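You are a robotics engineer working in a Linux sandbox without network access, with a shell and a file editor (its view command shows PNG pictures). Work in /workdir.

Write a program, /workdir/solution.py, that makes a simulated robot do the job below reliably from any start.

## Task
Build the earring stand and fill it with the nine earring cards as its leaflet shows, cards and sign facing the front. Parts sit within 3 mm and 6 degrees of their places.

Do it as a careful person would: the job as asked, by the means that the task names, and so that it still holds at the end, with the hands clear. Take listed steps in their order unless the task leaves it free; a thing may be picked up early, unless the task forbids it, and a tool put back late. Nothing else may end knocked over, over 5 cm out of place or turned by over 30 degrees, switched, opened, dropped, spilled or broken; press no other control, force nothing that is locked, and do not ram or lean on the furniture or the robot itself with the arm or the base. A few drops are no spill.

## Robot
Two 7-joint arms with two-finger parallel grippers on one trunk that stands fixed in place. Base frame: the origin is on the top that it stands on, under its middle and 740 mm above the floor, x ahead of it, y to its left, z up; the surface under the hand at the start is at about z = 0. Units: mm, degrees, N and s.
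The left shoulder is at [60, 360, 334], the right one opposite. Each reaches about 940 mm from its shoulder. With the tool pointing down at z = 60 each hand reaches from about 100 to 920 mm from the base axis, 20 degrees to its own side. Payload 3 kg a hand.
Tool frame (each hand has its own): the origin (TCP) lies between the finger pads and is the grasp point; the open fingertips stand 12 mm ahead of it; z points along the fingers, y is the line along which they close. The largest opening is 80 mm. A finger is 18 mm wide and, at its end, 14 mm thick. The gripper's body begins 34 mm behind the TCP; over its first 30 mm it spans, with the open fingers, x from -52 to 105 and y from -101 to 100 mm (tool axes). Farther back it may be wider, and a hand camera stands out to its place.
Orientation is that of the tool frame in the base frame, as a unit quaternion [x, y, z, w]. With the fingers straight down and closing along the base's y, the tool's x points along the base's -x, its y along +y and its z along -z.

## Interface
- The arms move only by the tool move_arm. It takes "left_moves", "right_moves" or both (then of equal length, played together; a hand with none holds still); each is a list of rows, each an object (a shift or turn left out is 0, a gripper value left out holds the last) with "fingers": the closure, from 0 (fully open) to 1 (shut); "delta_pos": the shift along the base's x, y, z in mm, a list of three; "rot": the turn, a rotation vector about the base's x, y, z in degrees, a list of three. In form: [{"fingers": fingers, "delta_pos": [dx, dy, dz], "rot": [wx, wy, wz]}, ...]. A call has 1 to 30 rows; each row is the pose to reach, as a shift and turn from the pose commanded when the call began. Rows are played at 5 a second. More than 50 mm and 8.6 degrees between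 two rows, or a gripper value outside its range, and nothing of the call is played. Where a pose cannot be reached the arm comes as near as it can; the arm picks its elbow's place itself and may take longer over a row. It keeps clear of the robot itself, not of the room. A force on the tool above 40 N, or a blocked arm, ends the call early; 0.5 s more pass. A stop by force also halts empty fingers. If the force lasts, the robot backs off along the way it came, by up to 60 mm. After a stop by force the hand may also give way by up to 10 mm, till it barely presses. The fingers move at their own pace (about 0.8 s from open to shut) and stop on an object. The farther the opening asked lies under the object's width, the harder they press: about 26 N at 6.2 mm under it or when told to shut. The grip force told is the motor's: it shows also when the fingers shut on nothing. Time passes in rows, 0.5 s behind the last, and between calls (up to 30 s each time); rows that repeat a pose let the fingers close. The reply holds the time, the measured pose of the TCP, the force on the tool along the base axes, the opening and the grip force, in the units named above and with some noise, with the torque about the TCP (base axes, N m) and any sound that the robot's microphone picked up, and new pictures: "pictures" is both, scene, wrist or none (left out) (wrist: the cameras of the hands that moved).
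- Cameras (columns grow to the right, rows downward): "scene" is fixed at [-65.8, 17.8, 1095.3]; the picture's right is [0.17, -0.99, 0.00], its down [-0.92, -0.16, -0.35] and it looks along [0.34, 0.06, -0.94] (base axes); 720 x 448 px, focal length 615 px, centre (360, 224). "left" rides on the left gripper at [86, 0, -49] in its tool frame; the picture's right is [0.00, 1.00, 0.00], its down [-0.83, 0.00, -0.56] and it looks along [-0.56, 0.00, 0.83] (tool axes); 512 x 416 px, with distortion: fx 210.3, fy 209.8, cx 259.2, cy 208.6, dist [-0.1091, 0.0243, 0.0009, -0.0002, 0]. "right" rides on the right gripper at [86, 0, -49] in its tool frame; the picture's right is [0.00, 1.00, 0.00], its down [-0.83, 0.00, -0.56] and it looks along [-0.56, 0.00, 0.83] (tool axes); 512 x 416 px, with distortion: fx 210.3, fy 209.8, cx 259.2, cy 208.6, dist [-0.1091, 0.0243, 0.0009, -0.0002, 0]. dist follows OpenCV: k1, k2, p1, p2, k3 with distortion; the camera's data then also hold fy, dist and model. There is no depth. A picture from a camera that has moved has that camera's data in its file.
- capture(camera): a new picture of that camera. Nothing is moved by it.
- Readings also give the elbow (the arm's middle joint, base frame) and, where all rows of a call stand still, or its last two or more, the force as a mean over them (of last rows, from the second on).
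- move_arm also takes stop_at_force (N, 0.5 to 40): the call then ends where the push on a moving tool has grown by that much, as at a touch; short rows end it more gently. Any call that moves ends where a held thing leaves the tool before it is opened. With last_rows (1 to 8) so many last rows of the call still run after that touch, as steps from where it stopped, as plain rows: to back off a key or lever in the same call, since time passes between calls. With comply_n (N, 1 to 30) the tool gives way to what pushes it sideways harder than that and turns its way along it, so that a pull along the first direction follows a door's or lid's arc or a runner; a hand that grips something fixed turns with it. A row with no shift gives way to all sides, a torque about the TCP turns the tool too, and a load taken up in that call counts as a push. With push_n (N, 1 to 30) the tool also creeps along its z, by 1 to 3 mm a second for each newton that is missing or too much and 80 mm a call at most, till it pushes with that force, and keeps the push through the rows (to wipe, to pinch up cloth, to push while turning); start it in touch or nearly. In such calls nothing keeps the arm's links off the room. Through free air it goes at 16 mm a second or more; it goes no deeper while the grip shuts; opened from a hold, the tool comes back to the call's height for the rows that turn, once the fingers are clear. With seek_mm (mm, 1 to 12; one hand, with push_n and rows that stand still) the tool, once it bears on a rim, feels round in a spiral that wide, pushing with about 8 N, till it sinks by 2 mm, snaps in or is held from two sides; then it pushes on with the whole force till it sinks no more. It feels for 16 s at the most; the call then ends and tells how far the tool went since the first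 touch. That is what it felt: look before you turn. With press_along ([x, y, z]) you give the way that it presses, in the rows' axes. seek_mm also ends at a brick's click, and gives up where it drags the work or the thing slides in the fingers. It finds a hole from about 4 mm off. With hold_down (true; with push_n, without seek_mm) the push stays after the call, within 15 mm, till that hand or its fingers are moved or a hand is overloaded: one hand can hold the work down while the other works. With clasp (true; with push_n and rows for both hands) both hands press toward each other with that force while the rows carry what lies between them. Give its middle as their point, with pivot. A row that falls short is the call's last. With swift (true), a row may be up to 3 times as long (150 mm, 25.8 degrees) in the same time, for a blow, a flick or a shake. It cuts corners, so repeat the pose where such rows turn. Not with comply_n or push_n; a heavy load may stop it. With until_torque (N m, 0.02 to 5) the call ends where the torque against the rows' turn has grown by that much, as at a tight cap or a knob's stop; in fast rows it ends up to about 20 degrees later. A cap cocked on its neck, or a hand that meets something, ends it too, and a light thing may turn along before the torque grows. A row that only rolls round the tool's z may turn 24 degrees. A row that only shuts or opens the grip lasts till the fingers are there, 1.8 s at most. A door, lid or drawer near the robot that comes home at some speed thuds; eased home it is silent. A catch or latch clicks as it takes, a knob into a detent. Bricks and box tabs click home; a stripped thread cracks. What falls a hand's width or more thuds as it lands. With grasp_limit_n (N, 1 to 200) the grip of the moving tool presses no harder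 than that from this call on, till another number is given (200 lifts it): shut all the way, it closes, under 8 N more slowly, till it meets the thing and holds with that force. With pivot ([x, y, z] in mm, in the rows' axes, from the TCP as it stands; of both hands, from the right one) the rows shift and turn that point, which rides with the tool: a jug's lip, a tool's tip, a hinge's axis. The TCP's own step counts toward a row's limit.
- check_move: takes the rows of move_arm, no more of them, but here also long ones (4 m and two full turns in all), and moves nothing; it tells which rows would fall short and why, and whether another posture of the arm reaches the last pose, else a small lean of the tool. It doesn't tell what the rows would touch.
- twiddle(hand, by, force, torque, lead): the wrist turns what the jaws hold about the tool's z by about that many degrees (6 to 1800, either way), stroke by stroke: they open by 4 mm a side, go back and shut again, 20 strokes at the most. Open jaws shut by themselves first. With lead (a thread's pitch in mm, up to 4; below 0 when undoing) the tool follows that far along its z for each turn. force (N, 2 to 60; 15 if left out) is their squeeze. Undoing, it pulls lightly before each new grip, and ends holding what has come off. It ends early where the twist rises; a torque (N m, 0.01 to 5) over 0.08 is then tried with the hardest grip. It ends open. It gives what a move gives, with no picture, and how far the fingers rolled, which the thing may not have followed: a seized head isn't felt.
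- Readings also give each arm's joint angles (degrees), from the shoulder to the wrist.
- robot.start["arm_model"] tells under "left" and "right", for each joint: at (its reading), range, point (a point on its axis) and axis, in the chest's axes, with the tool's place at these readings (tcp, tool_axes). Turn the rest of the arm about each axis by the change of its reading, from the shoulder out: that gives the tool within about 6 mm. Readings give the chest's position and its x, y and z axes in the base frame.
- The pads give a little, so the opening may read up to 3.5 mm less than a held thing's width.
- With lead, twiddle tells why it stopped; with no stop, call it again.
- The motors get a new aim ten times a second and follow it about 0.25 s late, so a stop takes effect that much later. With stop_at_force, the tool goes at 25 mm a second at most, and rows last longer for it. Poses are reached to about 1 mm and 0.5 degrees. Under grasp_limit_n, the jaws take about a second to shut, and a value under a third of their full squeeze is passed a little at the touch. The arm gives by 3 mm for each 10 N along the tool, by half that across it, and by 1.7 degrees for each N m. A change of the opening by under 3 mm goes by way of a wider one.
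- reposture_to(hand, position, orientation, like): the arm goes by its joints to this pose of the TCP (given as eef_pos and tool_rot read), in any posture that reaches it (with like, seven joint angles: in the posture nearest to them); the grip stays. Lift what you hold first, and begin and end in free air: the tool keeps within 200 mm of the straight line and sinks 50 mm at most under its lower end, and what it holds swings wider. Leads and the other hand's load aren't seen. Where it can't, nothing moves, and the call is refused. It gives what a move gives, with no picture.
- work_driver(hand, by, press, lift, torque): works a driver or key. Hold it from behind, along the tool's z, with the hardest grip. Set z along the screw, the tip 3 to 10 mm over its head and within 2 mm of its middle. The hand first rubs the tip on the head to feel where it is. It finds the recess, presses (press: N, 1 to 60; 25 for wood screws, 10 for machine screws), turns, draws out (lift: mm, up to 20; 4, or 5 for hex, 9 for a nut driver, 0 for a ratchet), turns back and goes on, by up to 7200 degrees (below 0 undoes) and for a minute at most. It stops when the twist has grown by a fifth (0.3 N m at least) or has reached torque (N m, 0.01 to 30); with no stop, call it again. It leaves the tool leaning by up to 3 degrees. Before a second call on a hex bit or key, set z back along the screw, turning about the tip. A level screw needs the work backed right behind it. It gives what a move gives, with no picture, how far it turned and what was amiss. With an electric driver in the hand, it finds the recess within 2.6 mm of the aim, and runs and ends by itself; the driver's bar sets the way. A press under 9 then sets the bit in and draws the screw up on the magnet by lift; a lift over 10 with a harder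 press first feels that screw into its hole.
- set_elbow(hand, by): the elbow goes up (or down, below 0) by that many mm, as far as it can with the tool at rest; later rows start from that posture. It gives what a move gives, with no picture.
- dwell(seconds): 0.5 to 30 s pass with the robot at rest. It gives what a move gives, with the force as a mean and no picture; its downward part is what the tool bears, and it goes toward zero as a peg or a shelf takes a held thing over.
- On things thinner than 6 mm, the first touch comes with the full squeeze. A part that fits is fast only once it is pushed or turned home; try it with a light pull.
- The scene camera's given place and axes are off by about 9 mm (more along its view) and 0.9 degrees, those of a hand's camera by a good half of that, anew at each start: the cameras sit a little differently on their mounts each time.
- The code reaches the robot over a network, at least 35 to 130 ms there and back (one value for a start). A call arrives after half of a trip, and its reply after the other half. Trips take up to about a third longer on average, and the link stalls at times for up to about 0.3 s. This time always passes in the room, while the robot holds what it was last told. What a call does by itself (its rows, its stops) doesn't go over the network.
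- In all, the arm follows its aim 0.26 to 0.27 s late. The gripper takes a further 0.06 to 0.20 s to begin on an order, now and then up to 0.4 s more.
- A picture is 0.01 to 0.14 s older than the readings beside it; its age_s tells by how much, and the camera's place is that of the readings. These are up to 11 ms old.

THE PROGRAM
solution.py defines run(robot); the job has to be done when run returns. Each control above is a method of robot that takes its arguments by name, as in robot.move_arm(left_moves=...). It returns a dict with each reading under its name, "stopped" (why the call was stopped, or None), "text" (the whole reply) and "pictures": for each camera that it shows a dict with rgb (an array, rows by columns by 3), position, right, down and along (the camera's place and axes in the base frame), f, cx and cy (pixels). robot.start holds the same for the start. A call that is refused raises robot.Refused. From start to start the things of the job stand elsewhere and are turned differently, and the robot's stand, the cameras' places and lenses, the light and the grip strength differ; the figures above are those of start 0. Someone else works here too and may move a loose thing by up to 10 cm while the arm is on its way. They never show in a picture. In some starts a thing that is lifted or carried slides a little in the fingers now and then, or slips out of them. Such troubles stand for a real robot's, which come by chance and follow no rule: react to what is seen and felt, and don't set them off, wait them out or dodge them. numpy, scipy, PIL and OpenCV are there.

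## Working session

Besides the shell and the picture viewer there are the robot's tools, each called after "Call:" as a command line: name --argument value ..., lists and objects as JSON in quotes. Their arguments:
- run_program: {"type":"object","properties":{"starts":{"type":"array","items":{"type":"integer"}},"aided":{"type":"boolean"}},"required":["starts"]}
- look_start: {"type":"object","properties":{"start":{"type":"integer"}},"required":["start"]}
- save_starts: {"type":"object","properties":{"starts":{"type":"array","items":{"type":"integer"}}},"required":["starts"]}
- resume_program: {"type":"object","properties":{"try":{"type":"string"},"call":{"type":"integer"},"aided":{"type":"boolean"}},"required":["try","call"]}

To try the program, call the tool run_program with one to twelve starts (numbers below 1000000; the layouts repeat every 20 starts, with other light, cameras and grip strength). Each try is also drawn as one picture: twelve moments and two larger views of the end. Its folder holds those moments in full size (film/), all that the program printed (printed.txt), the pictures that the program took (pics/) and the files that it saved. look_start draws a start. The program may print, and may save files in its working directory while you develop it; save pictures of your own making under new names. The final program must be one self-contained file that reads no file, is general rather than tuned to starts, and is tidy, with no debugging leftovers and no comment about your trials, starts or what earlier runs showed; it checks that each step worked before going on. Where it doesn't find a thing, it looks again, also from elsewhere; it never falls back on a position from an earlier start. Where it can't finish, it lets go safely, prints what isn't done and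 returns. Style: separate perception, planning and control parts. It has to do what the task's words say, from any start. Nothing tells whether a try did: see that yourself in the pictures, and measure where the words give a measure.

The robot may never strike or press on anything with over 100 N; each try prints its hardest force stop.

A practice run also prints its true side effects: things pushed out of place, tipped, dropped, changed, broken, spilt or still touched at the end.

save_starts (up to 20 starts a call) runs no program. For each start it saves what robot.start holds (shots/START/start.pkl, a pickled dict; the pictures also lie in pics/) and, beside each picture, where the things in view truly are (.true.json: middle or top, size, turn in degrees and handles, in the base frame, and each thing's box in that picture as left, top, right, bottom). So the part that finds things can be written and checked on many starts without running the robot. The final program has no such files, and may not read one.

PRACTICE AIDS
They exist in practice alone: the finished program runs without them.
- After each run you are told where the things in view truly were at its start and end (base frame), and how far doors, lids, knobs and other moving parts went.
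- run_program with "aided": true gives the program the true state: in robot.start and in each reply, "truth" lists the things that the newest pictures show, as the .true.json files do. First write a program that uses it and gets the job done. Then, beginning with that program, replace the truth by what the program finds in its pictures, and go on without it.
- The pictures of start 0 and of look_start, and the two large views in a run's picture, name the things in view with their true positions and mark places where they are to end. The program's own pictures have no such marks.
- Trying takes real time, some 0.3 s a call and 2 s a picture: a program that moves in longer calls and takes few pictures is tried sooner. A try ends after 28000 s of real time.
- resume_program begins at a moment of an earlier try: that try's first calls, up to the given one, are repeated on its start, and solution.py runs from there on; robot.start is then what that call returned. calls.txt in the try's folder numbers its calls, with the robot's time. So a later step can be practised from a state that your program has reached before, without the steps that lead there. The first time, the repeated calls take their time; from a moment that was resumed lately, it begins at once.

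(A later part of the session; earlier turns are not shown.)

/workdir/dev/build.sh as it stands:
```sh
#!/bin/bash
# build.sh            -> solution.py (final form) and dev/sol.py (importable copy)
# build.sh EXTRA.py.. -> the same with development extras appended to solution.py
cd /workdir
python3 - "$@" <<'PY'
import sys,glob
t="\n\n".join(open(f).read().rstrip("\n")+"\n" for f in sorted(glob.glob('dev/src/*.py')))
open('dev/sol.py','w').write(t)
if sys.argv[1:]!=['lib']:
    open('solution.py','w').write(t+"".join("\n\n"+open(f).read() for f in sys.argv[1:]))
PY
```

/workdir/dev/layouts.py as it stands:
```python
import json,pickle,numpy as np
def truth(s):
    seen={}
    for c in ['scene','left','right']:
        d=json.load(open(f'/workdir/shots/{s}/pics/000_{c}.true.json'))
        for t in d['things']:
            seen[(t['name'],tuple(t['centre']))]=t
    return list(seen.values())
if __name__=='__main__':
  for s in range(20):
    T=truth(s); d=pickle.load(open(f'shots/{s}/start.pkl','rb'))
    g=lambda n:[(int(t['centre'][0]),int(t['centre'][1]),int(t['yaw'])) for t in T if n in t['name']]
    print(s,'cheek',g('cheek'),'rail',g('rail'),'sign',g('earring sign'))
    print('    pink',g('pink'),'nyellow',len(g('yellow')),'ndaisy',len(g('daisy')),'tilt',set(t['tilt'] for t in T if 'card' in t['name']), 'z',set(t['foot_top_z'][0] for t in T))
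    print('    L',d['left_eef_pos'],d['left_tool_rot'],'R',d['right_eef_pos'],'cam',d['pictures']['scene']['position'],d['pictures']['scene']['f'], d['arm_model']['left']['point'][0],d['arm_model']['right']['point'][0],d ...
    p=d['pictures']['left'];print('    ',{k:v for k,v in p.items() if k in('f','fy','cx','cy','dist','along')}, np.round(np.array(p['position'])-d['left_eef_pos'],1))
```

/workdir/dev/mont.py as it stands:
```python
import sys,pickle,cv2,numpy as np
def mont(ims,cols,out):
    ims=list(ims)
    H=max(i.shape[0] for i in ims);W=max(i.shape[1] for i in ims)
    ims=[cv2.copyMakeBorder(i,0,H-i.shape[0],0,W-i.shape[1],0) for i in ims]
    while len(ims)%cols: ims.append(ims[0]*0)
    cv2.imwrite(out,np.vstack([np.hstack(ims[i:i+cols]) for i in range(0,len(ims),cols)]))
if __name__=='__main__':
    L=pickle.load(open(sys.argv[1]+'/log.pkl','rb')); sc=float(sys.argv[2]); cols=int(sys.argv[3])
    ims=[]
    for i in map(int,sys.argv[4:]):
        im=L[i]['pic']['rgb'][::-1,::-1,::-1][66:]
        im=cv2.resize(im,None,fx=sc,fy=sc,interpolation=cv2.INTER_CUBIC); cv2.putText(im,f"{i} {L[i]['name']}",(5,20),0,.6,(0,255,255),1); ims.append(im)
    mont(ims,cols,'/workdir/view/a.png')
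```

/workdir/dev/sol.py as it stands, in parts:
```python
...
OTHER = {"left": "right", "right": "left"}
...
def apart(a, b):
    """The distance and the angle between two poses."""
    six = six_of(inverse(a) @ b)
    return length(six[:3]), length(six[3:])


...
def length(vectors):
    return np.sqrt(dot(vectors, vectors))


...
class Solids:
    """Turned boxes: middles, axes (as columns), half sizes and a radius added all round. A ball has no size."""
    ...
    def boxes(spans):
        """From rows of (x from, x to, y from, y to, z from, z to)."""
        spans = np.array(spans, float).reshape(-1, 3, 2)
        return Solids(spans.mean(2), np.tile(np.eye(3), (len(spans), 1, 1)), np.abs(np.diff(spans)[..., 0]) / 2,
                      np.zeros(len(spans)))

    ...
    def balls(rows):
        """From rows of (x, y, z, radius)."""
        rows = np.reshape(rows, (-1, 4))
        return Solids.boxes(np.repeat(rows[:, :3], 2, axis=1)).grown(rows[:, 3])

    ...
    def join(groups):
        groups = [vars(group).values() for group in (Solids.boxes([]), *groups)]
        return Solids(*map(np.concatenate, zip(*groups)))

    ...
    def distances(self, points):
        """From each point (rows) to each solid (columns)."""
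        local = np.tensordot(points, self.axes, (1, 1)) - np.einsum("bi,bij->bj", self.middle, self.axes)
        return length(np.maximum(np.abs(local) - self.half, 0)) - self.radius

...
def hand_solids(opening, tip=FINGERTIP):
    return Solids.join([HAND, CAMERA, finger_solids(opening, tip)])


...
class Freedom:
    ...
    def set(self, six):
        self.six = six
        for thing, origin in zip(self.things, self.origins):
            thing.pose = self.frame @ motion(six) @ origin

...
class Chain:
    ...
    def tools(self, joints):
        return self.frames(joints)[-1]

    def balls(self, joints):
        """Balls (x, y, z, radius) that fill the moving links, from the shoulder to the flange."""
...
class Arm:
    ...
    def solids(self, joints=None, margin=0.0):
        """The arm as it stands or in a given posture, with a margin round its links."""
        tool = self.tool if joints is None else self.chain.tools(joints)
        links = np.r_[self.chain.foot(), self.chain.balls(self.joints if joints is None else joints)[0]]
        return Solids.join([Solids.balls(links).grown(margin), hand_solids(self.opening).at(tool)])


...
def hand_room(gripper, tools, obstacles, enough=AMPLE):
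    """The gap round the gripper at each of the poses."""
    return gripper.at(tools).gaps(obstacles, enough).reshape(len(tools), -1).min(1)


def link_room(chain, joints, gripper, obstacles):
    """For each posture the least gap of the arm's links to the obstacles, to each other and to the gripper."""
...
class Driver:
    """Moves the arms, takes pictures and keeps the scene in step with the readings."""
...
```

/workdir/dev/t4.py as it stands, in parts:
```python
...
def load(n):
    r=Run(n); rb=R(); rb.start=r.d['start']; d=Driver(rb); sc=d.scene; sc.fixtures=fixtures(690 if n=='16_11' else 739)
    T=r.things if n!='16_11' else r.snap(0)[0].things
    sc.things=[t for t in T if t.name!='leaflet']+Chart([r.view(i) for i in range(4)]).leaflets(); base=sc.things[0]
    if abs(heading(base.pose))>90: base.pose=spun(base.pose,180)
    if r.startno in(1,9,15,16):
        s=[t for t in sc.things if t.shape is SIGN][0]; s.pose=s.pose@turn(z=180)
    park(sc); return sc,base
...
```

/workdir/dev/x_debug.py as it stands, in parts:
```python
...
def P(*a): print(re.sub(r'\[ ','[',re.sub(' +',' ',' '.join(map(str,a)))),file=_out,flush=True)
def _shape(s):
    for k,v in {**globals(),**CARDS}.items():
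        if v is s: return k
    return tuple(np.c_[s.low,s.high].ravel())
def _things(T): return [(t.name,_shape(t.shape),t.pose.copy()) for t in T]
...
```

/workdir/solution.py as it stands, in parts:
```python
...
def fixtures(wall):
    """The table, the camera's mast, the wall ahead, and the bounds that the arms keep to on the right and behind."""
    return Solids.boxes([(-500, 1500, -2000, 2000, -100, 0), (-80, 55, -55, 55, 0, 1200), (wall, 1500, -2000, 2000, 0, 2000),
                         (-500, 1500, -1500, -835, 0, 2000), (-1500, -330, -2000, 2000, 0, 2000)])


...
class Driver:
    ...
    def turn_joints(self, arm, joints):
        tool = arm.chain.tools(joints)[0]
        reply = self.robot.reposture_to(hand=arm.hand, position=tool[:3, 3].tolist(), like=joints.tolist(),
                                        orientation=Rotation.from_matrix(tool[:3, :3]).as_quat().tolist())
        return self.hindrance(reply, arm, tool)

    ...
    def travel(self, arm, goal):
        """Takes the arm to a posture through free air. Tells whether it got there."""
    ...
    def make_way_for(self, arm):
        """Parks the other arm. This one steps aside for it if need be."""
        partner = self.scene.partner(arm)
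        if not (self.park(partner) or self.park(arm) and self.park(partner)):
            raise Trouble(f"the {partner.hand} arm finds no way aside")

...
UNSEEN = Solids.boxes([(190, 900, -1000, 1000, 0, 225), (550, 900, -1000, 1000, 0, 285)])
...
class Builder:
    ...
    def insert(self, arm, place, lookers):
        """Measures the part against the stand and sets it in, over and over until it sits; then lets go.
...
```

```bash
cd /workdir && cat > dev/t15.py <<'E'
from dlib import *
rows,start=pickle.load(open('/workdir/dev/repost.pkl','rb'))
class R: start=start
A=Driver(R).scene.arms
f=lambda v:' '.join('%d'%x for x in v)
def feats(r):
    ch=A[r['h']].chain; J=np.linspace(r['b'],r['like'],25); T=ch.tools(J); P=T[:,:3,3]
    bow=length(P-np.linspace(P[0],P[-1],25)).max(); sink=min(P[0,2],P[-1,2])-P[:,2].min()
    up=T[:,2,:3]; ang=lambda u,v:np.degrees(np.arccos(np.clip(u@v,-1,1)))
    tilt=np.minimum(ang(up,up[0]),ang(up,up[-1])).max(); t0=ang(up,up[0])
    own=link_room(ch,J,hand_solids(80),Solids.boxes([(-80, 55, -55, 55, 0, 1200)])).min()
    return dict(bow=bow,sink=sink,tilt=tilt,t0max=t0.max(),tend=t0[-1],own=own,rot=apart(T[0],T[-1])[1],dist=apart(T[0],T[-1])[0])
if __name__=='__main__':
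  seen=set()
  for r in rows:
    if r['a'] is None:
        k=(r['run'],f(r['like']//8))
        if k in seen: continue
        seen.add(k)
        ok=[q for q in rows if q['run']==r['run'] and q['h']==r['h'] and q['a'] is not None and np.abs(q['like']-r['like']).max()<4]
        print(r['run'][1:3]+r['run'][9:],r['n'],r['h'][0],'L' if r['loaded'] else '-',f(r['b']),'>',f(r['like']),'|',f(feats(r).values()),'ok%d'%np.abs(ok[0]['a']-r['like']).max() if ok else '')
  F=[feats(r) for r in rows if r['loaded'] and r['a'] is not None and np.abs(r['a']-r['like']).max()<10]
  print(list(F[0])); print(np.percentile([list(x.values()) for x in F],(0,50,90,99,100),axis=0).round())
E
dev/py dev/t15.py
```

```text
2440 264 r L 35 32 36 119 -26 3 -185 > 14 -17 26 122 41 55 113 | 86 0 59 59 0 66 3 406 
2440 428 l - 46 -55 6 72 -16 108 -9 > 94 -64 14 49 -36 106 12 | 65 0 22 46 46 194 54 280 
2443 308 l - 0 -44 0 95 0 109 -30 > -11 -11 1 166 78 69 -55 | 115 0 39 79 79 114 86 585 ok0
2443 530 l - 30 -55 21 63 -9 108 -43 > 58 -67 42 32 -18 106 -57 | 76 0 23 48 48 181 66 458 
2451 157 l - -71 45 -45 140 17 91 -24 > -94 75 -60 154 23 85 -23 | 38 2 19 38 38 8 57 281 
2451 158 l - -71 45 -45 140 17 91 -24 > -91 75 -64 156 20 86 -25 | 41 0 19 38 38 10 57 287 
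2451 159 l - -71 45 -45 140 17 91 -24 > -88 75 -70 158 17 88 -27 | 46 0 19 38 38 15 57 297 
2451 401 l - 34 -55 18 60 33 75 -31 > 45 -45 55 89 10 96 6 | 65 0 29 57 57 121 63 442 
2451 482 l - 47 -54 8 71 -16 109 -9 > 97 -63 17 47 -35 108 12 | 68 0 22 45 45 195 56 288 
2454 252 r - 37 -16 0 109 -51 70 -79 > 76 12 -1 123 -102 30 -129 | 107 0 42 76 76 27 144 605 
2454 253 r - 37 -16 0 109 -51 70 -79 > 87 35 -10 113 -109 31 -111 | 147 0 42 75 75 -10 146 744 
2454 322 l L -50 -14 3 163 32 59 26 > 0 -45 0 95 0 110 -30 | 145 0 33 53 53 107 137 622 ok0
2454 1021 r L 70 -39 -26 146 21 21 8 > 39 50 64 58 -51 76 -181 | 141 0 55 81 60 8 110 437 
2454 1023 r L 67 -25 -24 98 18 56 19 > 33 54 67 74 -58 67 -171 | 125 0 51 78 60 59 110 638 
2454 1025 r L 68 -12 -30 69 23 73 22 > 34 55 61 78 -58 59 -169 | 138 0 50 76 60 68 110 768 
2454 1027 r L 68 -6 -33 58 28 80 22 > 53 24 11 68 -16 69 -73 | 41 0 44 75 75 66 131 512 
2454 1028 r L 68 -6 -33 58 28 80 22 > 51 24 13 68 -15 69 -73 | 41 0 43 74 74 71 130 510 
2454 1030 r L 62 4 -40 41 41 90 22 > 46 29 15 57 -8 79 -74 | 45 0 36 66 66 81 122 505 
2454 1032 r L 62 4 -40 41 41 90 22 > 34 36 27 58 -6 83 -73 | 62 0 27 52 52 104 115 566 
2454 1035 r L 62 4 -40 41 41 90 22 > 41 44 34 51 -21 87 -89 | 75 0 33 57 56 81 142 623 
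2457 357 l - 0 -45 0 94 0 110 -29 > 4 -45 8 132 -60 49 19 | 59 0 27 56 56 170 58 206 
2457 358 l - 0 -45 0 94 0 110 -29 > 5 -42 2 126 -60 48 11 | 59 0 27 55 55 170 58 210 
2457 570 l L 26 -21 -1 149 103 66 -160 > 54 -23 2 163 -13 43 -23 | 78 0 53 90 88 39 95 264 
2457 640 l - 0 -45 0 95 0 109 -29 > 35 6 -14 141 67 55 -83 | 134 0 24 49 49 165 58 662 ok5
2741 274 l - 0 -44 0 94 0 110 -30 > 23 -46 -4 130 -61 62 0 | 54 0 24 50 50 170 50 194 
2741 330 l - 12 -36 13 172 7 -17 -4 > 0 -45 0 95 0 110 -30 | 123 0 21 43 43 88 43 431 ok0
2741 597 l - 0 -44 0 94 0 110 -29 > -65 -30 28 123 104 127 110 | 116 27 67 104 104 95 174 199 
2742 261 r L 29 34 25 104 -30 36 40 > 45 21 30 37 -31 86 -195 | 100 0 41 50 50 85 136 631 
2742 262 r L 29 34 25 104 -30 36 40 > 48 44 37 42 -46 51 -172 | 59 0 45 60 60 55 144 480 
2742 263 r L 29 34 25 104 -30 36 40 > 41 55 66 25 -26 73 -207 | 112 0 38 58 58 87 126 480 
2742 265 r L 20 23 29 113 -25 41 39 > 46 54 49 45 -40 36 -179 | 69 0 43 63 63 66 136 492 ok2
2742 266 r L 20 23 29 113 -25 41 39 > 60 53 20 57 -34 35 -170 | 47 0 34 47 47 21 131 412 
2742 487 l L 19 56 -77 133 47 61 100 > 12 -36 -61 150 -13 38 -122 | 50 0 34 34 24 151 87 237 
2742 488 l L 19 56 -77 133 47 61 100 > 4 0 -42 118 -13 109 -38 | 97 9 54 69 68 171 165 270 
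2742 489 l L 19 56 -77 133 47 61 100 > 4 -24 -69 136 30 51 -107 | 46 0 36 36 25 171 144 211 
2742 491 l L 3 24 -76 106 59 -24 97 > 4 -2 -40 129 28 29 -40 | 99 0 54 102 102 171 176 514 
2742 493 l L 6 28 -82 108 53 -21 107 > 5 0 -45 131 23 31 -33 | 103 0 53 98 98 171 178 522 
2742 590 r L 55 86 89 11 -107 28 -85 > 39 69 60 70 -70 57 13 | 101 0 38 64 64 58 86 321 
2742 592 r L 40 82 82 35 -114 30 -68 > 40 60 61 68 -60 63 9 | 51 0 36 65 65 100 86 264 
2742 593 r L 40 82 82 35 -114 30 -68 > 40 60 71 61 -64 74 7 | 38 0 35 65 65 101 86 239 
2742 597 r L 44 81 84 29 -109 33 -74 > 36 92 106 68 -108 89 11 | 53 0 34 65 65 110 86 284 
2742 598 r L 44 81 84 29 -109 33 -74 > 39 80 102 61 -97 90 9 | 39 0 34 65 65 110 86 249 
2746 333 r - 0 -45 0 95 0 110 -29 > 57 -55 -7 147 -1 16 -101 | 80 0 33 64 64 102 120 313 
2746 524 l - -2 -31 -50 118 -46 139 -71 > -5 -16 -99 143 -93 168 -112 | 50 22 39 77 77 90 87 258 
2749 213 r L -70 15 41 162 -102 6 -108 > 26 -54 -43 172 -44 52 -157 | 131 0 33 33 0 35 0 179 ok0
2751 144 l - -65 37 -46 142 -1 90 -20 > -88 65 -61 158 -1 83 -17 | 40 0 18 35 35 14 51 283 
2751 145 l - -65 37 -46 142 -1 90 -20 > -52 43 -72 161 10 76 0 | 5 0 17 36 36 24 42 114 
2751 146 l - -65 37 -46 142 -1 90 -20 > -76 52 -59 154 16 79 -7 | 8 0 15 30 30 19 48 151 
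2751 172 l - 94 -50 48 165 -8 77 62 > 113 -73 32 144 -67 135 49 | 60 0 26 47 47 33 53 436 
2751 175 l - 17 -61 4 127 16 139 -54 > -77 -52 -21 105 14 177 -123 | 71 0 28 53 53 58 66 174 
2751 402 r L 49 74 57 52 -59 67 18 > 19 84 108 60 -96 -18 -99 | 147 0 70 129 129 72 145 633 
2751 405 r L 17 15 46 13 11 71 72 > 29 -3 17 78 35 35 17 | 77 0 18 37 37 95 38 291 
2751 419 l - 0 -44 0 94 0 110 -29 > 35 -58 -21 128 -29 50 -98 | 39 0 28 55 55 170 92 162 
2751 507 l - 0 -45 0 95 0 110 -29 > 108 -61 39 113 -89 149 57 | 126 19 46 69 69 68 78 298 
2751 509 l - 56 -58 6 76 -26 78 43 > 113 -73 12 59 -53 46 117 | 110 0 46 93 93 204 121 445 
2751 708 l - 0 -45 0 95 0 109 -29 > -27 -54 -41 107 71 100 -75 | 62 1 43 82 82 159 85 305 
2751 709 l - 0 -45 0 95 0 109 -29 > 2 -71 -39 113 -6 177 74 | 35 0 41 64 64 131 128 456 
2751 710 l - 0 -45 0 95 0 109 -29 > -20 -61 -122 172 73 88 35 | 120 0 105 157 142 17 142 547 
2751 788 l - 0 -45 0 95 0 110 -29 > 23 -59 -10 128 -31 52 -86 | 32 0 30 59 59 170 85 120 
2751 789 l - 0 -45 0 95 0 110 -29 > 60 -73 -22 160 -27 -1 -97 | 106 0 45 87 87 119 129 210 
2752 134 r L 30 5 33 88 30 14 38 > 19 -20 32 72 92 -20 -16 | 71 0 25 51 51 25 63 489 
2752 190 r L 44 24 3 105 22 46 26 > 56 37 17 58 -12 47 -196 | 33 0 42 42 28 39 95 393 
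2752 192 r L 38 24 18 84 8 18 -8 > 55 44 23 57 -24 32 -183 | 15 0 74 103 99 34 150 250 
2752 224 r L 63 42 4 72 21 8 -51 > 60 60 23 55 -15 58 -189 | 40 0 39 66 65 19 167 275 
2752 226 r L 65 42 -2 45 13 34 -39 > 59 59 21 53 -17 61 -193 | 35 0 42 69 65 19 171 413 
2752 228 r L 62 40 -15 56 20 31 -31 > 60 61 23 52 -19 54 -190 | 44 0 42 68 67 22 169 450 
2752 230 r L 56 39 -15 57 16 29 -30 > 60 56 23 55 -24 58 -195 | 49 0 45 71 67 20 156 480 
2752 233 r L 50 37 0 63 24 24 -53 > 62 55 14 53 -19 58 -191 | 40 0 49 75 72 19 176 399 
2752 236 r L 50 47 -2 31 18 44 -43 > 55 55 27 21 3 77 -202 | 26 0 46 86 86 37 168 291 
2752 238 r L 50 47 -2 31 18 44 -43 > 61 53 17 52 -20 52 -171 | 35 0 49 80 80 17 163 443 
2752 241 r L 51 40 4 29 22 44 -39 > 61 46 7 38 -25 64 -58 | 21 0 33 67 67 27 69 255 
2752 244 r L 64 31 -18 55 28 23 -15 > 60 61 21 56 -20 53 -191 | 71 0 58 93 83 26 149 619 
2752 247 r L 43 66 58 31 -52 17 -105 > 59 57 23 49 -18 68 -193 | 58 0 42 75 75 27 109 367 
2752 578 r L 95 -45 -51 159 18 -6 -3 > 45 47 34 72 -22 60 -191 | 140 0 59 96 71 50 121 437 
2752 587 r L 80 1 -53 40 38 83 25 > 47 43 31 68 -17 66 -193 | 117 0 51 83 71 49 120 791 
2752 588 r L 80 1 -53 40 38 83 25 > 54 32 10 42 -14 52 -65 | 35 0 52 99 99 54 119 463 
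2752 589 r L 80 1 -53 40 38 83 25 > 53 40 19 66 -10 65 -149 | 101 0 49 80 73 44 162 763 
2752 591 r L 80 1 -53 40 38 83 25 > 35 40 48 72 -24 26 -187 | 124 0 83 110 99 68 119 669 
2752 769 r L 77 -29 -29 153 36 2 85 > 47 21 20 79 -10 21 -192 | 55 0 107 107 19 80 22 426 
2752 771 r L 87 -29 -16 149 58 -19 80 > 52 34 20 90 -8 46 -138 | 112 0 70 105 71 16 90 382 
2752 778 r L -17 -24 40 68 46 64 117 > 12 11 37 70 12 62 -37 | 56 0 58 103 103 20 156 332 
2752 779 r L -17 -24 40 68 46 64 117 > -18 0 83 58 -5 70 -44 | 43 3 74 118 118 14 171 143 
2753 255 l - 0 -45 0 95 0 110 -29 > 28 -47 -19 129 -61 54 12 | 64 0 20 41 41 170 45 241 
2753 469 l - 52 -5 -8 161 111 42 -48 > 26 -48 -59 172 123 129 -47 | 148 0 60 125 125 46 128 593 
2753 504 l - 60 -13 -11 162 111 36 -43 > 26 -51 -56 172 118 126 -25 | 137 0 60 119 119 50 119 567 
2754 417 r - 0 -45 0 95 0 109 -29 > 28 -33 5 105 40 44 43 | 43 0 42 79 79 121 85 345 
2755 78 l L 28 -25 -57 138 -77 -19 8 > 25 0 -23 152 -122 84 -51 | 115 33 80 168 168 100 168 198 
2755 79 l L 28 -25 -57 138 -77 -19 8 > -51 0 78 157 -64 99 -21 | 116 21 68 139 139 27 142 336 
2755 231 r - 0 -45 0 94 0 110 -29 > 18 -23 2 104 -61 57 -118 | 69 0 53 90 90 171 137 295 
2755 333 l L -60 -9 2 163 27 56 19 > -45 27 34 103 56 177 117 | 100 0 48 97 97 98 119 443 
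2755 391 l L 0 0 32 120 -72 1 -61 > 4 -48 -21 123 -123 -10 -149 | 83 0 61 122 122 161 122 600 
2755 399 r - 36 -57 -16 146 0 59 -74 > 9 -73 -12 172 98 80 46 | 59 26 81 138 138 105 177 128 
2755 641 l L 60 55 -87 159 -114 -11 15 > 28 0 -128 158 -112 -20 -93 | 38 0 15 25 25 14 40 165 
2755 643 l L 32 46 -96 134 -108 -20 54 > 28 4 -66 142 -74 14 56 | 32 12 18 36 36 108 43 165 
2755 651 r - 69 -43 16 71 -58 44 47 > 34 -41 51 92 -40 23 20 | 54 0 26 54 54 47 54 491 
2755 653 r - 61 -38 36 93 -75 11 -17 > 13 -8 94 88 -16 62 41 | 84 0 63 124 124 21 133 441 
2755 654 r - 61 -38 36 93 -75 11 -17 > 34 -37 57 100 -53 14 -6 | 15 0 14 29 29 33 30 240 
2755 755 r - 0 -44 0 94 0 110 -29 > 14 -7 31 34 29 177 117 | 90 0 24 25 21 57 79 250 
['bow', 'sink', 'tilt', 't0max', 'tend', 'own', 'rot', 'dist']
[[  0.   0.   0.   0.   0.   7.   0.   0.]
 [ 20.   0.   2.   3.   0.  79.   9. 196.]
 [ 68.   0.  28.  57.  57. 171.  89. 441.]
 [121.  12.  55.  99.  99. 188. 157. 621.]
 [146.  33.  69. 140. 140. 245. 180. 828.]]
```

```bash
cd /workdir && cat > dev/t16.py <<'E'
from t15 import *
def gaps(r):
    a,o=A[r['h']],A[OTHER[r['h']]]; o.opening=80; S=o.solids(r['o']); J=np.linspace(r['b'],r['like'],25)
    B=a.chain.balls(J); d=S.distances(B[...,:3].reshape(-1,3)).reshape(25,B.shape[1],-1)-B[...,3:]
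    h=hand_room(hand_solids(80),a.chain.tools(J),S,300)
    k=np.unravel_index(d.argmin(),d.shape)
    return [d.min(),*k,h.min(),h.argmin(),(B[...,2]-B[...,3]).min(),*a.chain.tools(J)[-1,:3,3]]
seen=set()
for r in rows:
    if r['a'] is None and r['run'][:3]=='027':
        k=(r['run'],f(r['like']//25))
        if k in seen: continue
        seen.add(k); print(r['run'][9:],r['n'],r['h'][0],'L' if r['loaded'] else '-',f(gaps(r)),end=' | ')
print()
G=np.array([gaps(r) for r in rows[::4] if r['a'] is not None and np.abs(r['a']-r['like']).max()<10])
print(np.percentile(G[:,[0,4,6]],(0,1,5,25,50),axis=0).round())
E
dev/py dev/t16.py; cat dev/x_probe.py | head -40
```

```text
41 274 l - 302 0 3 23 300 0 276 466 366 679 | 41 330 l - 195 2 18 23 185 1 276 289 359 761 | 41 597 l - 239 24 12 23 219 13 276 465 302 687 | 42 261 r L 70 19 18 29 44 21 231 414 193 777 | 42 262 r L 21 24 20 37 94 24 231 436 408 568 | 42 263 r L 75 20 18 37 68 23 231 420 370 585 | 42 265 r L 69 24 20 37 134 24 276 372 474 503 | 42 266 r L 51 24 18 8 90 24 276 340 478 305 | 42 487 l L 454 24 3 8 300 0 197 389 656 282 | 42 488 l L 452 24 3 8 300 0 180 314 630 346 | 42 489 l L 452 24 3 8 300 0 197 331 768 318 | 42 491 l L 452 0 3 8 300 0 276 538 704 325 | 42 493 l L 452 24 3 8 300 0 276 510 712 284 | 42 590 r L 17 24 18 8 23 24 229 262 417 150 | 42 597 r L 34 24 18 8 30 24 233 262 417 250 | 42 598 r L 86 22 18 8 40 24 262 262 417 330 | 46 333 r - 112 24 22 23 36 24 276 326 -63 667 | 46 524 l - 192 24 3 23 300 0 261 -186 585 486 | 49 213 r L 452 17 3 8 300 0 137 354 -396 233 | 51 144 l - 128 0 3 25 200 24 68 -83 222 193 | 51 145 l - 118 24 3 25 300 0 80 -105 381 130 | 51 146 l - 128 0 3 25 300 0 69 -105 345 97 | 51 172 l - 129 24 0 25 124 1 276 70 330 661 | 51 175 l - 113 13 3 25 213 0 276 -18 326 684 | 51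 402 r L 17 0 18 8 40 0 215 486 270 705 | 51 405 r L 215 20 18 23 150 18 276 463 131 852 | 51 419 l - 295 0 18 23 257 0 276 441 388 710 | 51 507 l - 162 0 3 30 300 0 276 9 454 807 | 51 509 l - 187 24 0 31 300 0 276 181 790 1074 | 51 708 l - 152 24 3 23 269 0 276 101 577 864 | 51 709 l - 167 0 3 23 269 0 276 -93 527 579 | 51 710 l - 154 24 3 23 269 0 81 130 654 328 | 51 788 l - 276 22 18 23 258 0 276 405 378 740 | 51 789 l - 209 24 22 30 110 24 276 318 166 684 | 52 134 r L 105 0 18 29 52 2 276 322 -77 1054 | 52 190 r L 47 24 20 37 156 24 276 384 413 481 | 52 224 r L 30 24 18 7 60 24 239 279 423 157 | 52 236 r L 59 24 18 37 100 20 276 359 408 496 | 52 238 r L 72 24 18 7 105 24 276 345 445 278 | 52 241 r L 41 24 20 37 96 7 276 462 379 491 | 52 247 r L 76 24 18 7 94 24 276 321 409 229 | 52 578 r L 80 21 18 8 88 21 276 327 358 225 | 52 588 r L 49 22 18 29 70 19 276 470 331 684 | 52 589 r L 62 14 18 29 105 10 276 366 352 310 | 52 591 r L 70 14 18 29 70 17 276 347 431 489 | 52 769 r L 76 24 22 37 49 21 276 400 365 585 | 52 771 r L 69 23 18 8 68 16 276 307 328 225 | 52 778 r L 201 24 18 30 186 21 276 508 161 680 | 52 779 r L 144 24 22 23 67 18 276 323 160 857 | 53 255 l - 299 0 3 23 300 0 276 495 441 667 | 53 469 l - 118 0 22 31 24 0 182 317 444 590 | 53 504 l - 102 0 18 25 38 0 217 306 411 602 | 54 417 r - 451 24 18 17 300 0 276 394 -39 834 | 55 78 l L 460 24 3 8 300 0 214 544 506 303 | 55 79 l L 431 24 18 8 300 0 194 364 425 246 | 55 231 r - 446 24 17 17 300 0 276 572 -275 768 | 55 333 l L 477 24 3 8 300 0 192 421 420 518 | 55 391 l L 365 0 20 28 300 0 276 433 437 766 | 55 399 r - 453 24 3 8 300 0 276 281 -191 568 | 55 641 l L 380 0 8 8 300 0 152 147 686 149 | 55 643 l L 462 24 3 8 300 0 247 485 664 210 | 55 651 r - 339 24 3 25 279 24 276 -182 134 896 | 55 653 r - 170 24 22 17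 101 22 276 -142 252 603 | 55 654 r - 313 24 22 17 233 24 276 -206 184 796 | 55 755 r - 452 2 3 8 300 0 276 97 -206 811 | 
[[ 12.  13.  49.]
 [ 24.  19.  73.]
 [ 36.  26. 133.]
 [101.  58. 208.]
 [185. 191. 270.]]
import re,pickle
def run(robot):
    d=Driver(robot); sc=d.scene; sc.fixtures=Solids.join([fixtures(735),Solids.boxes([(150,900,-1000,-200,0,225),(150,900,-200,280,0,75),(500,900,-1000,380,0,285)])]); L,R=sc.arms['left'],sc.arms['right']; out=[]
    DOWN=turn(y=180)
    def rec(**k): out.append(dict(k,joints={h:a.joints for h,a in sc.arms.items()})); pickle.dump(out,open('probe.pkl','wb'))
    def goto(arm,T):
        f=best_postures(arm,[T],arm.gripper(),sc.obstacles(arm)); return f and hand_room(arm.gripper(),[T],sc.obstacles(arm))[0]>5 and d.travel(arm,f[1][0])
    def push(arm,T,tag):
        if not goto(arm,T): return
        rep=d.read(robot.move_arm(**{arm.hand+'_moves':[dict(delta_pos=[-6*k,0,0]) for k in range(1,27)]})); rec(tag=tag,hand=arm.hand,text=rep['text'])
        arm.aim=arm.tool; d.play(arm,rows_to(arm.aim,T,25),T)
    d.make_way_for(R)
    for q1 in (0,-40):
        d.park(R); d.travel(L,np.array([q1,-45,0,95,0,110,-30.]))
        for tilt,yaw in ((0,90),(25,90),(-20,90),(0,-90)):
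            for y in (300,360,430,490):
                for z in ((110,150,220) if q1==0 else (130,)):
                    push(R,shift(360,y,z)@turn(x=tilt)@turn(z=yaw)@DOWN,('P1',q1,tilt,yaw,y,z))
    d.park(R); d.park(L)
    for yaw in (90,-90):
      for tilt in (0,-25,25):
        for y,z in ((360,110),(430,60),(430,160),(360,230)): push(L,shift(380,y,z)@turn(x=tilt)@turn(z=yaw)@DOWN,('P2',tilt,yaw,y,z))
    # folded postures
    rnd=np.random.default_rng(0); ch=L.chain; d.park(L); n=0; g=L.gripper(); far=Solids.boxes([(5000,5001,0,1,0,1)])
    while n<70:
        j=np.array([-75,rnd.uniform(-40,60),rnd.uniform(-90,90),rnd.uniform(145,172),rnd.uniform(-140,140),rnd.uniform(-30,90),rnd.uniform(-200,110)])
        T=ch.tools(j)[0]; b=ch.balls(j)[0]; room=link_room(ch,j,g,far)[0]+24
        if T[2,3]<130 or (b[:,2]-b[:,3]).min()<60 or T[1,3]<480 or b[:,0].min()<-120 or not(0<room<45 or room>45 and j[5]<-5 and n%3==0): continue
        k=j-(0,0,0,25,0,0,0); k[5]=max(k[5],10)
        if link_room(ch,k,g,far)[0]<30 or not d.travel(L,k): continue
        n+=1
        try: t=d.read(robot.reposture_to(hand='left',position=T[:3,3].tolist(),orientation=Rotation.from_matrix(T[:3,:3]).as_quat().tolist(),like=j.tolist()))['stopped']
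        except robot.Refused: t='refused'
        rec(tag=('P3',),hand='left',text=t,like=j); L.aim=L.tool
        if t!='refused' and np.abs(L.joints-j).max()<20: d.reposture(L,k)
```

```bash
cd /workdir && dev/py - <<'E'
import sys; sys.path.insert(0,'dev')
from t15 import *
want={('024_start57',357),('027_start41',274),('027_start41',597),('027_start53',255),('027_start54',417),('027_start55',231),('027_start55',755),('027_start51',419),('027_start51',788),('027_start46',333),('027_start52',134),('027_start52',588),('027_start52',241),('027_start42',261),('027_start55',391),('024_start40',428)}
C=[(r['run'][9:],r['n'],r['h'],r['b'].tolist(),r['like'].round(3).tolist()) for r in rows if (r['run'],r['n']) in want]
open('dev/x_tmp.py','w').write('CASES=%r\n'%C+'''
def run(robot):
    d=Driver(robot); sc=d.scene; sc.fixtures=Solids.join([fixtures(730),UNSEEN])
    def tr(arm,j):
        try: h=d.turn_joints(arm,np.array(j))
        except robot.Refused as e: return 'R'
        return 'stop' if h else 'ok%d'%np.abs(arm.joints-j).max()
    for s,n,h,b,like in CASES:
        arm=sc.arms[h]; d.make_way_for(arm); b=np.array(b); like=np.array(like)
        if not d.travel(arm,b): print(s,n,'no start'); continue
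        out=[tr(arm,like)]
        if out[0]=='R':
            out.append(tr(arm,like))
            for k in (.9,.75,.5,.25):
                out.append('%g:'%k+tr(arm,b+(like-b)*k))
                if out[-1][-1]!='R': break
            out.append('rest:'+tr(arm,like))
            if out[-1][-1]=='R':
                for q in np.arange(k+.05,1.01,.05): out.append('%.2f:'%q+tr(arm,b+(like-b)*q))
        out.append('back:'+tr(arm,b))
        print(s,n,*out)
''')
dev=np.array([np.abs(r['a']-r['like']).max() for r in rows if r['a'] is not None and not r['stopped']]); print(np.percentile(dev,(10,50,75,90,97,99)))
E
cp solution.py dev/solution_keep.py; dev/build.sh dev/x_tmp.py
```

```text
[ 0.34  1.1   2.19  4.1   9.99 27.84]
```

Call:
run_program --starts '[41]' --aided true

```text
start 41: the program ran to its end; ended at 191 s after 157 calls; force stops 0; side effects: none; picture: runs/028_start41/film.png
truly, at the start (base frame, mm): stepped cheek middle [324.0, -238.0, 66.0], turned -100.0 degrees; sign post middle [422.0, -255.0, 112.0], turned -100.0 degrees; stepped cheek middle [316.0, -281.0, 66.0], turned -100.0 degrees; sign post middle [415.0, -298.0, 112.0], turned -100.0 degrees; slotted rail middle [381.0, -353.0, 10.0], turned 2.0 degrees; slotted rail middle [375.0, -408.0, 10.0], turned -9.0 degrees; slotted rail middle [319.0, -500.0, 10.0], turned -6.0 degrees; earring sign middle [420.0, 164.0, 18.0], turned 113.0 degrees; pink drop earring card middle [220.0, 181.0, 38.0], turned -92.0 degrees; daisy earring card middle [222.0, 240.0, 38.0], turned -92.0 degrees; pink drop earring card middle [265.0, 179.0, 38.0], turned -92.0 degrees; daisy earring card middle [267.0, 238.0, 38.0], turned -92.0 degrees; yellow hoop earring card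 middle [218.0, 122.0, 38.0], turned -92.0 degrees; daisy earring card middle [312.0, 237.0, 38.0], turned -92.0 degrees; yellow hoop earring card middle [263.0, 120.0, 38.0], turned -92.0 degrees; pink drop earring card middle [310.0, 178.0, 38.0], turned -92.0 degrees
truly, at the end (base frame, mm): stepped cheek middle [324.0, -238.0, 66.0], turned -100.0 degrees; sign post middle [422.0, -255.0, 112.0], turned -100.0 degrees; stepped cheek middle [316.0, -281.0, 66.0], turned -100.0 degrees; sign post middle [415.0, -298.0, 112.0], turned -100.0 degrees; slotted rail middle [381.0, -353.0, 10.0], turned 2.0 degrees; slotted rail middle [375.0, -408.0, 10.0], turned -9.0 degrees; slotted rail middle [319.0, -500.0, 10.0], turned -6.0 degrees; earring sign middle [420.0, 164.0, 18.0], turned 113.0 degrees; pink drop earring card middle [220.0, 181.0, 38.0], turned -92.0 degrees; daisy earring card middle [222.0, 240.0, 38.0], turned -92.0 degrees; pink drop earring card middle [265.0, 179.0, 38.0], turned -92.0 degrees; daisy earring card middle [267.0, 238.0, 38.0], turned -92.0 degrees; yellow hoop earring card middle [218.0, 122.0, 38.0], turned -92.0 degrees; daisy earring card middle [312.0, 237.0, 38.0], turned -92.0 degrees; yellow hoop earring card middle [263.0, 120.0, 38.0], turned -92.0 degrees; pink drop earring card middle [310.0, 178.0, 38.0], turned -92.0 degrees
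40 428 R R 0.9:ok128 rest:ok83 back:ok1
57 357 R R 0.9:R 0.75:R 0.5:ok27 rest:R 0.55:ok0 0.60:ok1 0.65:ok1 0.70:ok2 0.75:ok0 0.80:ok1 0.85:ok0 0.90:ok1 0.95:ok0 1.00:ok1 back:ok0
41 274 R R 0.9:R 0.75:ok73 rest:ok1 back:ok0
41 597 R R 0.9:ok34 rest:ok5 back:ok0
42 261 ok3 back:ok0
46 333 R R 0.9:R 0.75:R 0.5:R 0.25:ok0 rest:R 0.30:ok0 0.35:ok0 0.40:ok1 0.45:ok0 0.50:ok0 0.55:ok0 0.60:ok0 0.65:ok0 0.70:ok0 0.75:ok0 0.80:ok0 0.85:ok0 0.90:ok1 0.95:ok1 1.00:ok2 back:ok0
51 419 R R 0.9:R 0.75:R 0.5:ok0 rest:ok29 back:ok0
51 788 R R 0.9:R 0.75:R 0.5:ok23 rest:R 0.55:ok0 0.60:ok0 0.65:ok0 0.70:ok0 0.75:ok0 0.80:ok0 0.85:ok0 0.90:ok0 0.95:ok0 1.00:ok0 back:ok0
52 134 no start
52 241 no start
52 588 no start
53 255 R R 0.9:R 0.75:R 0.5:ok1 rest:ok2 back:ok0
54 417 R R 0.9:R 0.75:ok24 rest:ok0 back:ok0
55 231 R R 0.9:R 0.75:R 0.5:ok0 rest:R 0.55:ok0 0.60:ok0 0.65:ok0 0.70:ok0 0.75:ok1 0.80:ok1 0.85:ok1 0.90:ok1 0.95:ok2 1.00:ok2 back:ok0
55 391 ok6 back:ok4
55 755 R R 0.9:ok3 rest:R 0.95:R 1.00:R back:ok1
```

```bash
cd /workdir && dev/py - <<'E'
import sys; sys.path.insert(0,'dev')
from t15 import *
seen=set(); R=[]
for r in rows:
    k=(r['run'],f(r['like']//8),f(r['b']//8))
    if k in seen or r['stopped']: continue
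    seen.add(k); R.append(r)
D=np.array([np.abs(r['like']-r['b']) for r in R])
dev=np.array([999 if r['a'] is None else length(np.diff(A[r['h']].chain.balls([r['a'],r['like']]),axis=0)).max() for r in R])
rot=np.array([apart(*A[r['h']].chain.tools([r['b'],r['like']])) for r in R])
def tab(name,x,bins):
    i=np.digitize(x,bins); print(name,' '.join('%s:%d+%d/%d'%('<%d'%bins[k] if k<len(bins) else '>',(dev[i==k]==999).sum(),((dev[i==k]>20)&(dev[i==k]<999)).sum(),(i==k).sum()) for k in range(len(bins)+1) if (i==k).any()))
b=[10,15,20,25,30,35,40,50,60,80,100]
tab('max6',D[:,:6].max(1),b); tab('max7',D.max(1),b); tab('norm6',length(D[:,:6]),b+[130]); tab('rot',rot[:,1],b); tab('dist',rot[:,0],[100,200,300,400,500,600])
for j in range(7): tab('q%d'%(j+1),D[:,j],b)
tilt=np.array([feats(r)['t0max'] for r in R]); tab('tilt',tilt,b)
for r,d,e in zip(R,D,dev):
    if e>30 and d[:6].max()<30: print(r['run'],r['n'],f(r['b']),'>',f(r['like']),'=',r['a'] is not None and f(r['a']),int(e))
E
```

```text
max6 <10:0+4/393 <15:0+1/190 <20:1+6/201 <25:0+1/152 <30:3+4/257 <35:7+8/371 <40:9+11/424 <50:17+15/758 <60:20+18/571 <80:29+13/745 <100:19+15/229 >:13+7/116
max7 <10:0+4/368 <15:0+1/175 <20:1+5/183 <25:0+2/137 <30:3+4/204 <35:4+6/244 <40:2+10/296 <50:6+4/675 <60:6+20/527 <80:15+17/776 <100:19+15/330 >:62+15/492
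norm6 <10:0+1/207 <15:0+4/201 <20:0+2/144 <25:0+1/139 <30:0+2/136 <35:1+1/108 <40:1+1/167 <50:7+11/359 <60:13+13/589 <80:29+21/1120 <100:22+24/584 <130:25+13/473 >:20+9/180
rot <10:3+13/1138 <15:0+4/165 <20:0+2/182 <25:1+2/211 <30:0+1/180 <35:1+2/194 <40:1+0/185 <50:7+9/365 <60:14+9/333 <80:9+23/496 <100:16+14/361 >:66+24/597
dist <100:0+19/822 <200:13+19/753 <300:32+12/518 <400:13+17/779 <500:26+17/818 <600:14+8/459 >:20+11/258
q1 <10:29+20/1645 <15:16+18/444 <20:11+16/360 <25:9+10/395 <30:18+4/357 <35:12+6/374 <40:4+4/219 <50:4+9/259 <60:9+5/156 <80:2+6/131 <100:3+3/35 >:1+2/32
q2 <10:21+39/1279 <15:15+11/545 <20:12+11/433 <25:11+6/388 <30:12+14/369 <35:13+8/383 <40:6+5/267 <50:9+6/391 <60:5+3/229 <80:7+0/105 <100:7+0/17 >:0+0/1
q3 <10:29+24/2287 <15:10+12/589 <20:11+13/383 <25:10+11/308 <30:7+8/207 <35:7+12/195 <40:12+8/115 <50:8+7/167 <60:8+3/75 <80:6+4/59 <100:6+1/17 >:4+0/5
q4 <10:23+38/1786 <15:14+10/401 <20:17+6/381 <25:15+8/308 <30:8+10/227 <35:9+10/291 <40:4+10/289 <50:2+6/216 <60:4+2/142 <80:17+3/333 <100:4+0/28 >:1+0/5
q5 <10:18+30/2052 <15:7+8/420 <20:8+12/377 <25:3+9/262 <30:5+3/206 <35:11+4/160 <40:11+2/116 <50:18+7/213 <60:13+9/209 <80:18+7/256 <100:4+8/89 >:2+4/47
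q6 <10:21+30/1294 <15:13+11/348 <20:10+7/310 <25:8+7/343 <30:5+3/364 <35:7+9/332 <40:8+7/280 <50:9+4/421 <60:17+11/346 <80:8+8/255 <100:5+4/80 >:7+2/34
q7 <10:7+21/1371 <15:4+7/330 <20:3+10/289 <25:4+11/225 <30:4+7/176 <35:1+5/212 <40:1+4/184 <50:7+7/407 <60:7+8/252 <80:12+11/367 <100:15+4/194 >:53+8/400
tilt <10:0+18/1530 <15:0+1/334 <20:0+5/334 <25:0+2/199 <30:3+2/221 <35:3+4/243 <40:10+6/310 <50:10+20/389 <60:15+11/290 <80:37+21/359 <100:21+5/119 >:19+8/79
024_start51 523 15 -52 10 73 18 93 -41 > 28 -60 20 52 38 77 -55 = -109 8 -70 49 -93 98 -22 246
024_start54 949 53 28 18 124 3 -15 96 > 63 13 2 135 -11 -17 117 = 49 13 20 135 6 -16 99 37
027_start41 92 76 -56 -11 138 -54 14 50 > 64 -73 5 111 -45 1 26 = 117 -63 14 106 -104 43 45 237
027_start46 586 -99 58 116 101 148 103 -193 > -83 81 128 98 122 86 -207 = -99 58 116 101 148 103 -193 129
027_start49 454 4 35 63 75 -61 31 -22 > 5 63 84 68 -82 5 -20 = 9 44 72 78 19 -7 -100 171
027_start51 144 -65 37 -46 142 -1 90 -20 > -88 65 -61 158 -1 83 -17 = False 999
027_start51 145 -65 37 -46 142 -1 90 -20 > -52 43 -72 161 10 76 0 = False 999
027_start51 146 -65 37 -46 142 -1 90 -20 > -76 52 -59 154 16 79 -7 = False 999
027_start51 630 121 -54 22 112 -22 132 -183 > 111 -58 24 113 -20 129 -191 = 121 -54 22 112 -22 132 -183 45
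027_start51 653 128 -52 20 112 -23 134 -177 > 111 -58 24 113 -20 129 -191 = 128 -52 20 111 -23 134 -177 77
027_start51 654 128 -52 20 111 -23 134 -177 > 111 -57 24 113 -20 129 -191 = 128 -51 20 111 -23 134 -177 76
027_start55 654 61 -38 36 93 -75 11 -17 > 34 -37 57 100 -53 14 -6 = False 999
```

```bash
cd /workdir && dev/py - <<'E'
import sys; sys.path.insert(0,'dev')
from t15 import *
seen=set()
for r in rows:
    k=(f(r['like']//8),f(r['b']//8))
    if k in seen or r['stopped'] or r['a'] is None: continue
    seen.add(k)
    e=length(np.diff(A[r['h']].chain.balls([r['a'],r['like']]),axis=0)).max()
    if e>60: F=feats(r); print(r['run'][1:3]+r['run'][9:],r['n'],r['h'][0],f(r['b']),'>',f(r['like']),'=',f(r['a']),'e',int(e),'tilt %d rot %d bow %d'%(F['t0max'],F['rot'],F['bow']))
E
```

```text
2440 391 l 0 -44 0 94 0 110 -29 > 20 -46 -14 107 50 51 -53 = -14 -41 -3 105 74 70 -63 e 116 tilt 70 rot 74 bow 44
2440 429 l 46 -55 6 72 -16 108 -9 > 61 -59 45 91 -28 92 21 = 87 -36 52 88 -56 110 37 e 140 tilt 24 rot 28 bow 43
2443 531 l 30 -55 21 63 -9 108 -43 > 6 -63 67 70 -6 115 -95 = 11 -43 87 69 -26 120 -80 e 96 tilt 89 rot 92 bow 44
2457 498 l 0 -45 0 95 0 109 -29 > 46 -47 -34 133 55 56 -49 = 14 -36 -16 131 72 75 -57 e 123 tilt 72 rot 77 bow 23
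2551 3 r 16 -20 -12 97 -41 121 -14 > 3 -53 -31 95 -82 177 -62 = -13 -46 -31 97 -75 164 -69 e 69 tilt 45 rot 61 bow 84
2644 257 l -11 -25 7 125 24 86 -53 > -11 -65 -12 95 -60 104 -72 = -84 -49 -12 100 0 77 -109 e 285 tilt 73 rot 81 bow 128
2644 280 l 21 -37 -14 125 21 70 -53 > -11 -65 -12 95 -60 104 -72 = -60 -54 -16 99 -20 80 -95 e 201 tilt 66 rot 89 bow 134
2644 563 l -9 -27 11 128 25 80 -72 > -11 -65 -12 95 -60 104 -72 = -84 -49 -12 101 0 76 -109 e 286 tilt 63 rot 88 bow 139
2644 620 l 9 -31 -4 121 6 70 -100 > -11 -65 -12 95 -60 104 -72 = -84 -49 -12 100 0 76 -109 e 285 tilt 33 rot 100 bow 122
2741 92 r 76 -56 -11 138 -54 14 50 > 64 -73 5 111 -45 1 26 = 117 -63 14 106 -104 43 45 e 237 tilt 59 rot 59 bow 60
2741 365 l 77 -28 -19 165 96 5 -4 > 54 -70 1 164 91 -17 52 = 42 -66 -6 149 163 -11 -28 e 155 tilt 49 rot 72 bow 42
2742 206 l 0 -45 0 95 0 110 -29 > -16 -46 32 128 -22 46 -3 = 24 -35 7 125 -53 63 16 e 150 tilt 44 rot 44 bow 29
2745 167 l -24 12 60 100 -25 90 7 > -54 71 128 105 -52 71 46 = -12 -18 24 105 51 70 -16 e 392 tilt 68 rot 70 bow 153
2745 187 l -73 77 70 157 -10 19 -3 > -63 97 83 145 -9 66 49 = -62 83 84 145 3 65 37 e 80 tilt 44 rot 57 bow 24
2745 719 l 6 -29 -2 118 2 74 -102 > -11 -65 -12 95 -60 104 -72 = -84 -49 -12 100 0 76 -109 e 285 tilt 35 rot 99 bow 116
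2746 348 r 0 -44 0 94 0 110 -29 > 100 -62 -28 89 68 118 -31 = 61 -41 -36 89 105 149 -33 e 163 tilt 63 rot 153 bow 140
2746 585 l -95 69 109 135 120 56 -132 > -83 81 128 99 123 86 -207 = -99 58 116 101 148 103 -193 e 129 tilt 42 rot 106 bow 66
2746 586 l -99 58 116 101 148 103 -193 > -83 81 128 98 122 86 -207 = -99 58 116 101 148 103 -193 e 129 tilt 0 rot 0 bow 12
2749 154 l -38 39 95 103 -36 74 22 > -50 71 128 105 -51 64 42 = -68 50 123 108 -20 51 24 e 128 tilt 45 rot 46 bow 46
2749 370 l 0 -36 -5 126 23 72 -60 > -13 -65 -19 91 -60 89 -68 = -60 -48 -23 95 -13 66 -92 e 198 tilt 62 rot 90 bow 133
2749 454 l 4 35 63 75 -61 31 -22 > 5 63 84 68 -82 5 -20 = 9 44 72 78 19 -7 -100 e 171 tilt 34 rot 40 bow 27
2751 150 l -63 56 -49 158 -31 93 -33 > -77 90 -56 160 -6 91 -62 = -121 34 -50 155 -36 116 -11 e 375 tilt 15 rot 49 bow 10
2751 154 l 3 -34 -43 116 -8 137 16 > 16 -62 -82 80 12 177 26 = 15 -52 -85 81 -14 176 -11 e 83 tilt 50 rot 52 bow 54
2751 489 l 58 -60 10 108 -81 172 -5 > 28 -73 -33 73 -75 177 -71 = -18 -30 -62 83 -42 135 -110 e 245 tilt 77 rot 81 bow 61
2751 536 l 63 -65 -4 103 -79 123 -92 > 28 -73 -33 73 -75 177 -71 = -18 -30 -62 83 -42 135 -109 e 245 tilt 71 rot 112 bow 104
2751 629 l 102 -47 44 158 -35 84 -131 > 94 -65 26 114 -15 124 -205 = 121 -54 22 112 -22 132 -183 e 132 tilt 42 rot 46 bow 41
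2751 653 l 128 -52 20 112 -23 134 -177 > 111 -58 24 113 -20 129 -191 = 128 -52 20 111 -23 134 -177 e 77 tilt 0 rot 0 bow 1
2751 654 l 128 -52 20 111 -23 134 -177 > 111 -57 24 113 -20 129 -191 = 128 -51 20 111 -23 134 -177 e 76 tilt 0 rot 0 bow 1
2751 790 l 0 -45 0 95 0 110 -29 > 58 -56 -4 157 -2 0 -94 = 29 -44 0 135 -110 -29 14 e 194 tilt 70 rot 121 bow 105
2753 88 r 73 -44 -12 157 -76 26 -51 > 113 -73 -11 92 45 177 -128 = -40 -53 -3 111 -23 109 21 e 511 tilt 68 rot 134 bow 155
2753 208 l 4 -37 -4 123 8 82 -78 > -11 -65 -12 95 -60 104 -72 = -60 -54 -16 100 -20 79 -95 e 201 tilt 46 rot 84 bow 106
2753 548 l 0 -44 0 94 0 110 -29 > -19 -73 31 134 -12 132 -62 = -2 -63 25 133 -12 136 -44 e 104 tilt 57 rot 58 bow 19
2754 418 r 0 -45 0 95 0 109 -29 > 58 -73 -13 115 -25 77 117 = -100 -56 3 108 86 137 44 e 516 tilt 75 rot 119 bow 19
2754 596 l 0 -44 0 94 0 110 -29 > 113 -73 3 108 17 119 54 = 144 -70 6 109 3 114 78 e 150 tilt 35 rot 58 bow 138
2754 624 l 99 -54 19 103 -4 120 -78 > 113 -73 0 64 -21 111 -113 = 78 -63 -31 64 20 111 -138 e 159 tilt 59 rot 63 bow 68
2755 395 r 0 -44 0 94 0 110 -29 > 26 -73 -46 139 33 149 -199 = -69 -48 22 138 -32 151 22 e 440 tilt 70 rot 156 bow 28
2755 397 r 19 -55 -5 131 -75 111 -92 > 109 -62 -34 124 -119 71 -207 = 63 -42 -20 121 -99 37 -195 e 203 tilt 102 rot 145 bow 94
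2755 401 r 63 -63 -20 153 -52 77 -79 > 96 -71 -26 160 -106 98 -81 = 83 -66 -20 160 -101 87 -78 e 74 tilt 49 rot 51 bow 22
2755 476 r 0 -45 0 95 0 110 -29 > 77 -69 -20 144 -103 98 -14 = -54 -59 32 117 -163 -32 99 e 508 tilt 73 rot 75 bow 105
2755 477 r -54 -59 32 117 -163 -32 99 > 1 -59 6 146 -67 38 -19 = -55 -59 32 117 -163 -32 99 e 264 tilt 26 rot 0 bow 117
2755 648 r 0 -45 0 95 0 109 -29 > 0 -64 -3 72 -51 41 19 = 40 -58 22 70 -105 71 24 e 161 tilt 115 rot 127 bow 120
2755 774 r -20 77 79 127 -17 -12 -20 > -27 97 92 99 20 65 64 = -26 81 82 98 38 71 53 e 77 tilt 119 rot 129 bow 59
```

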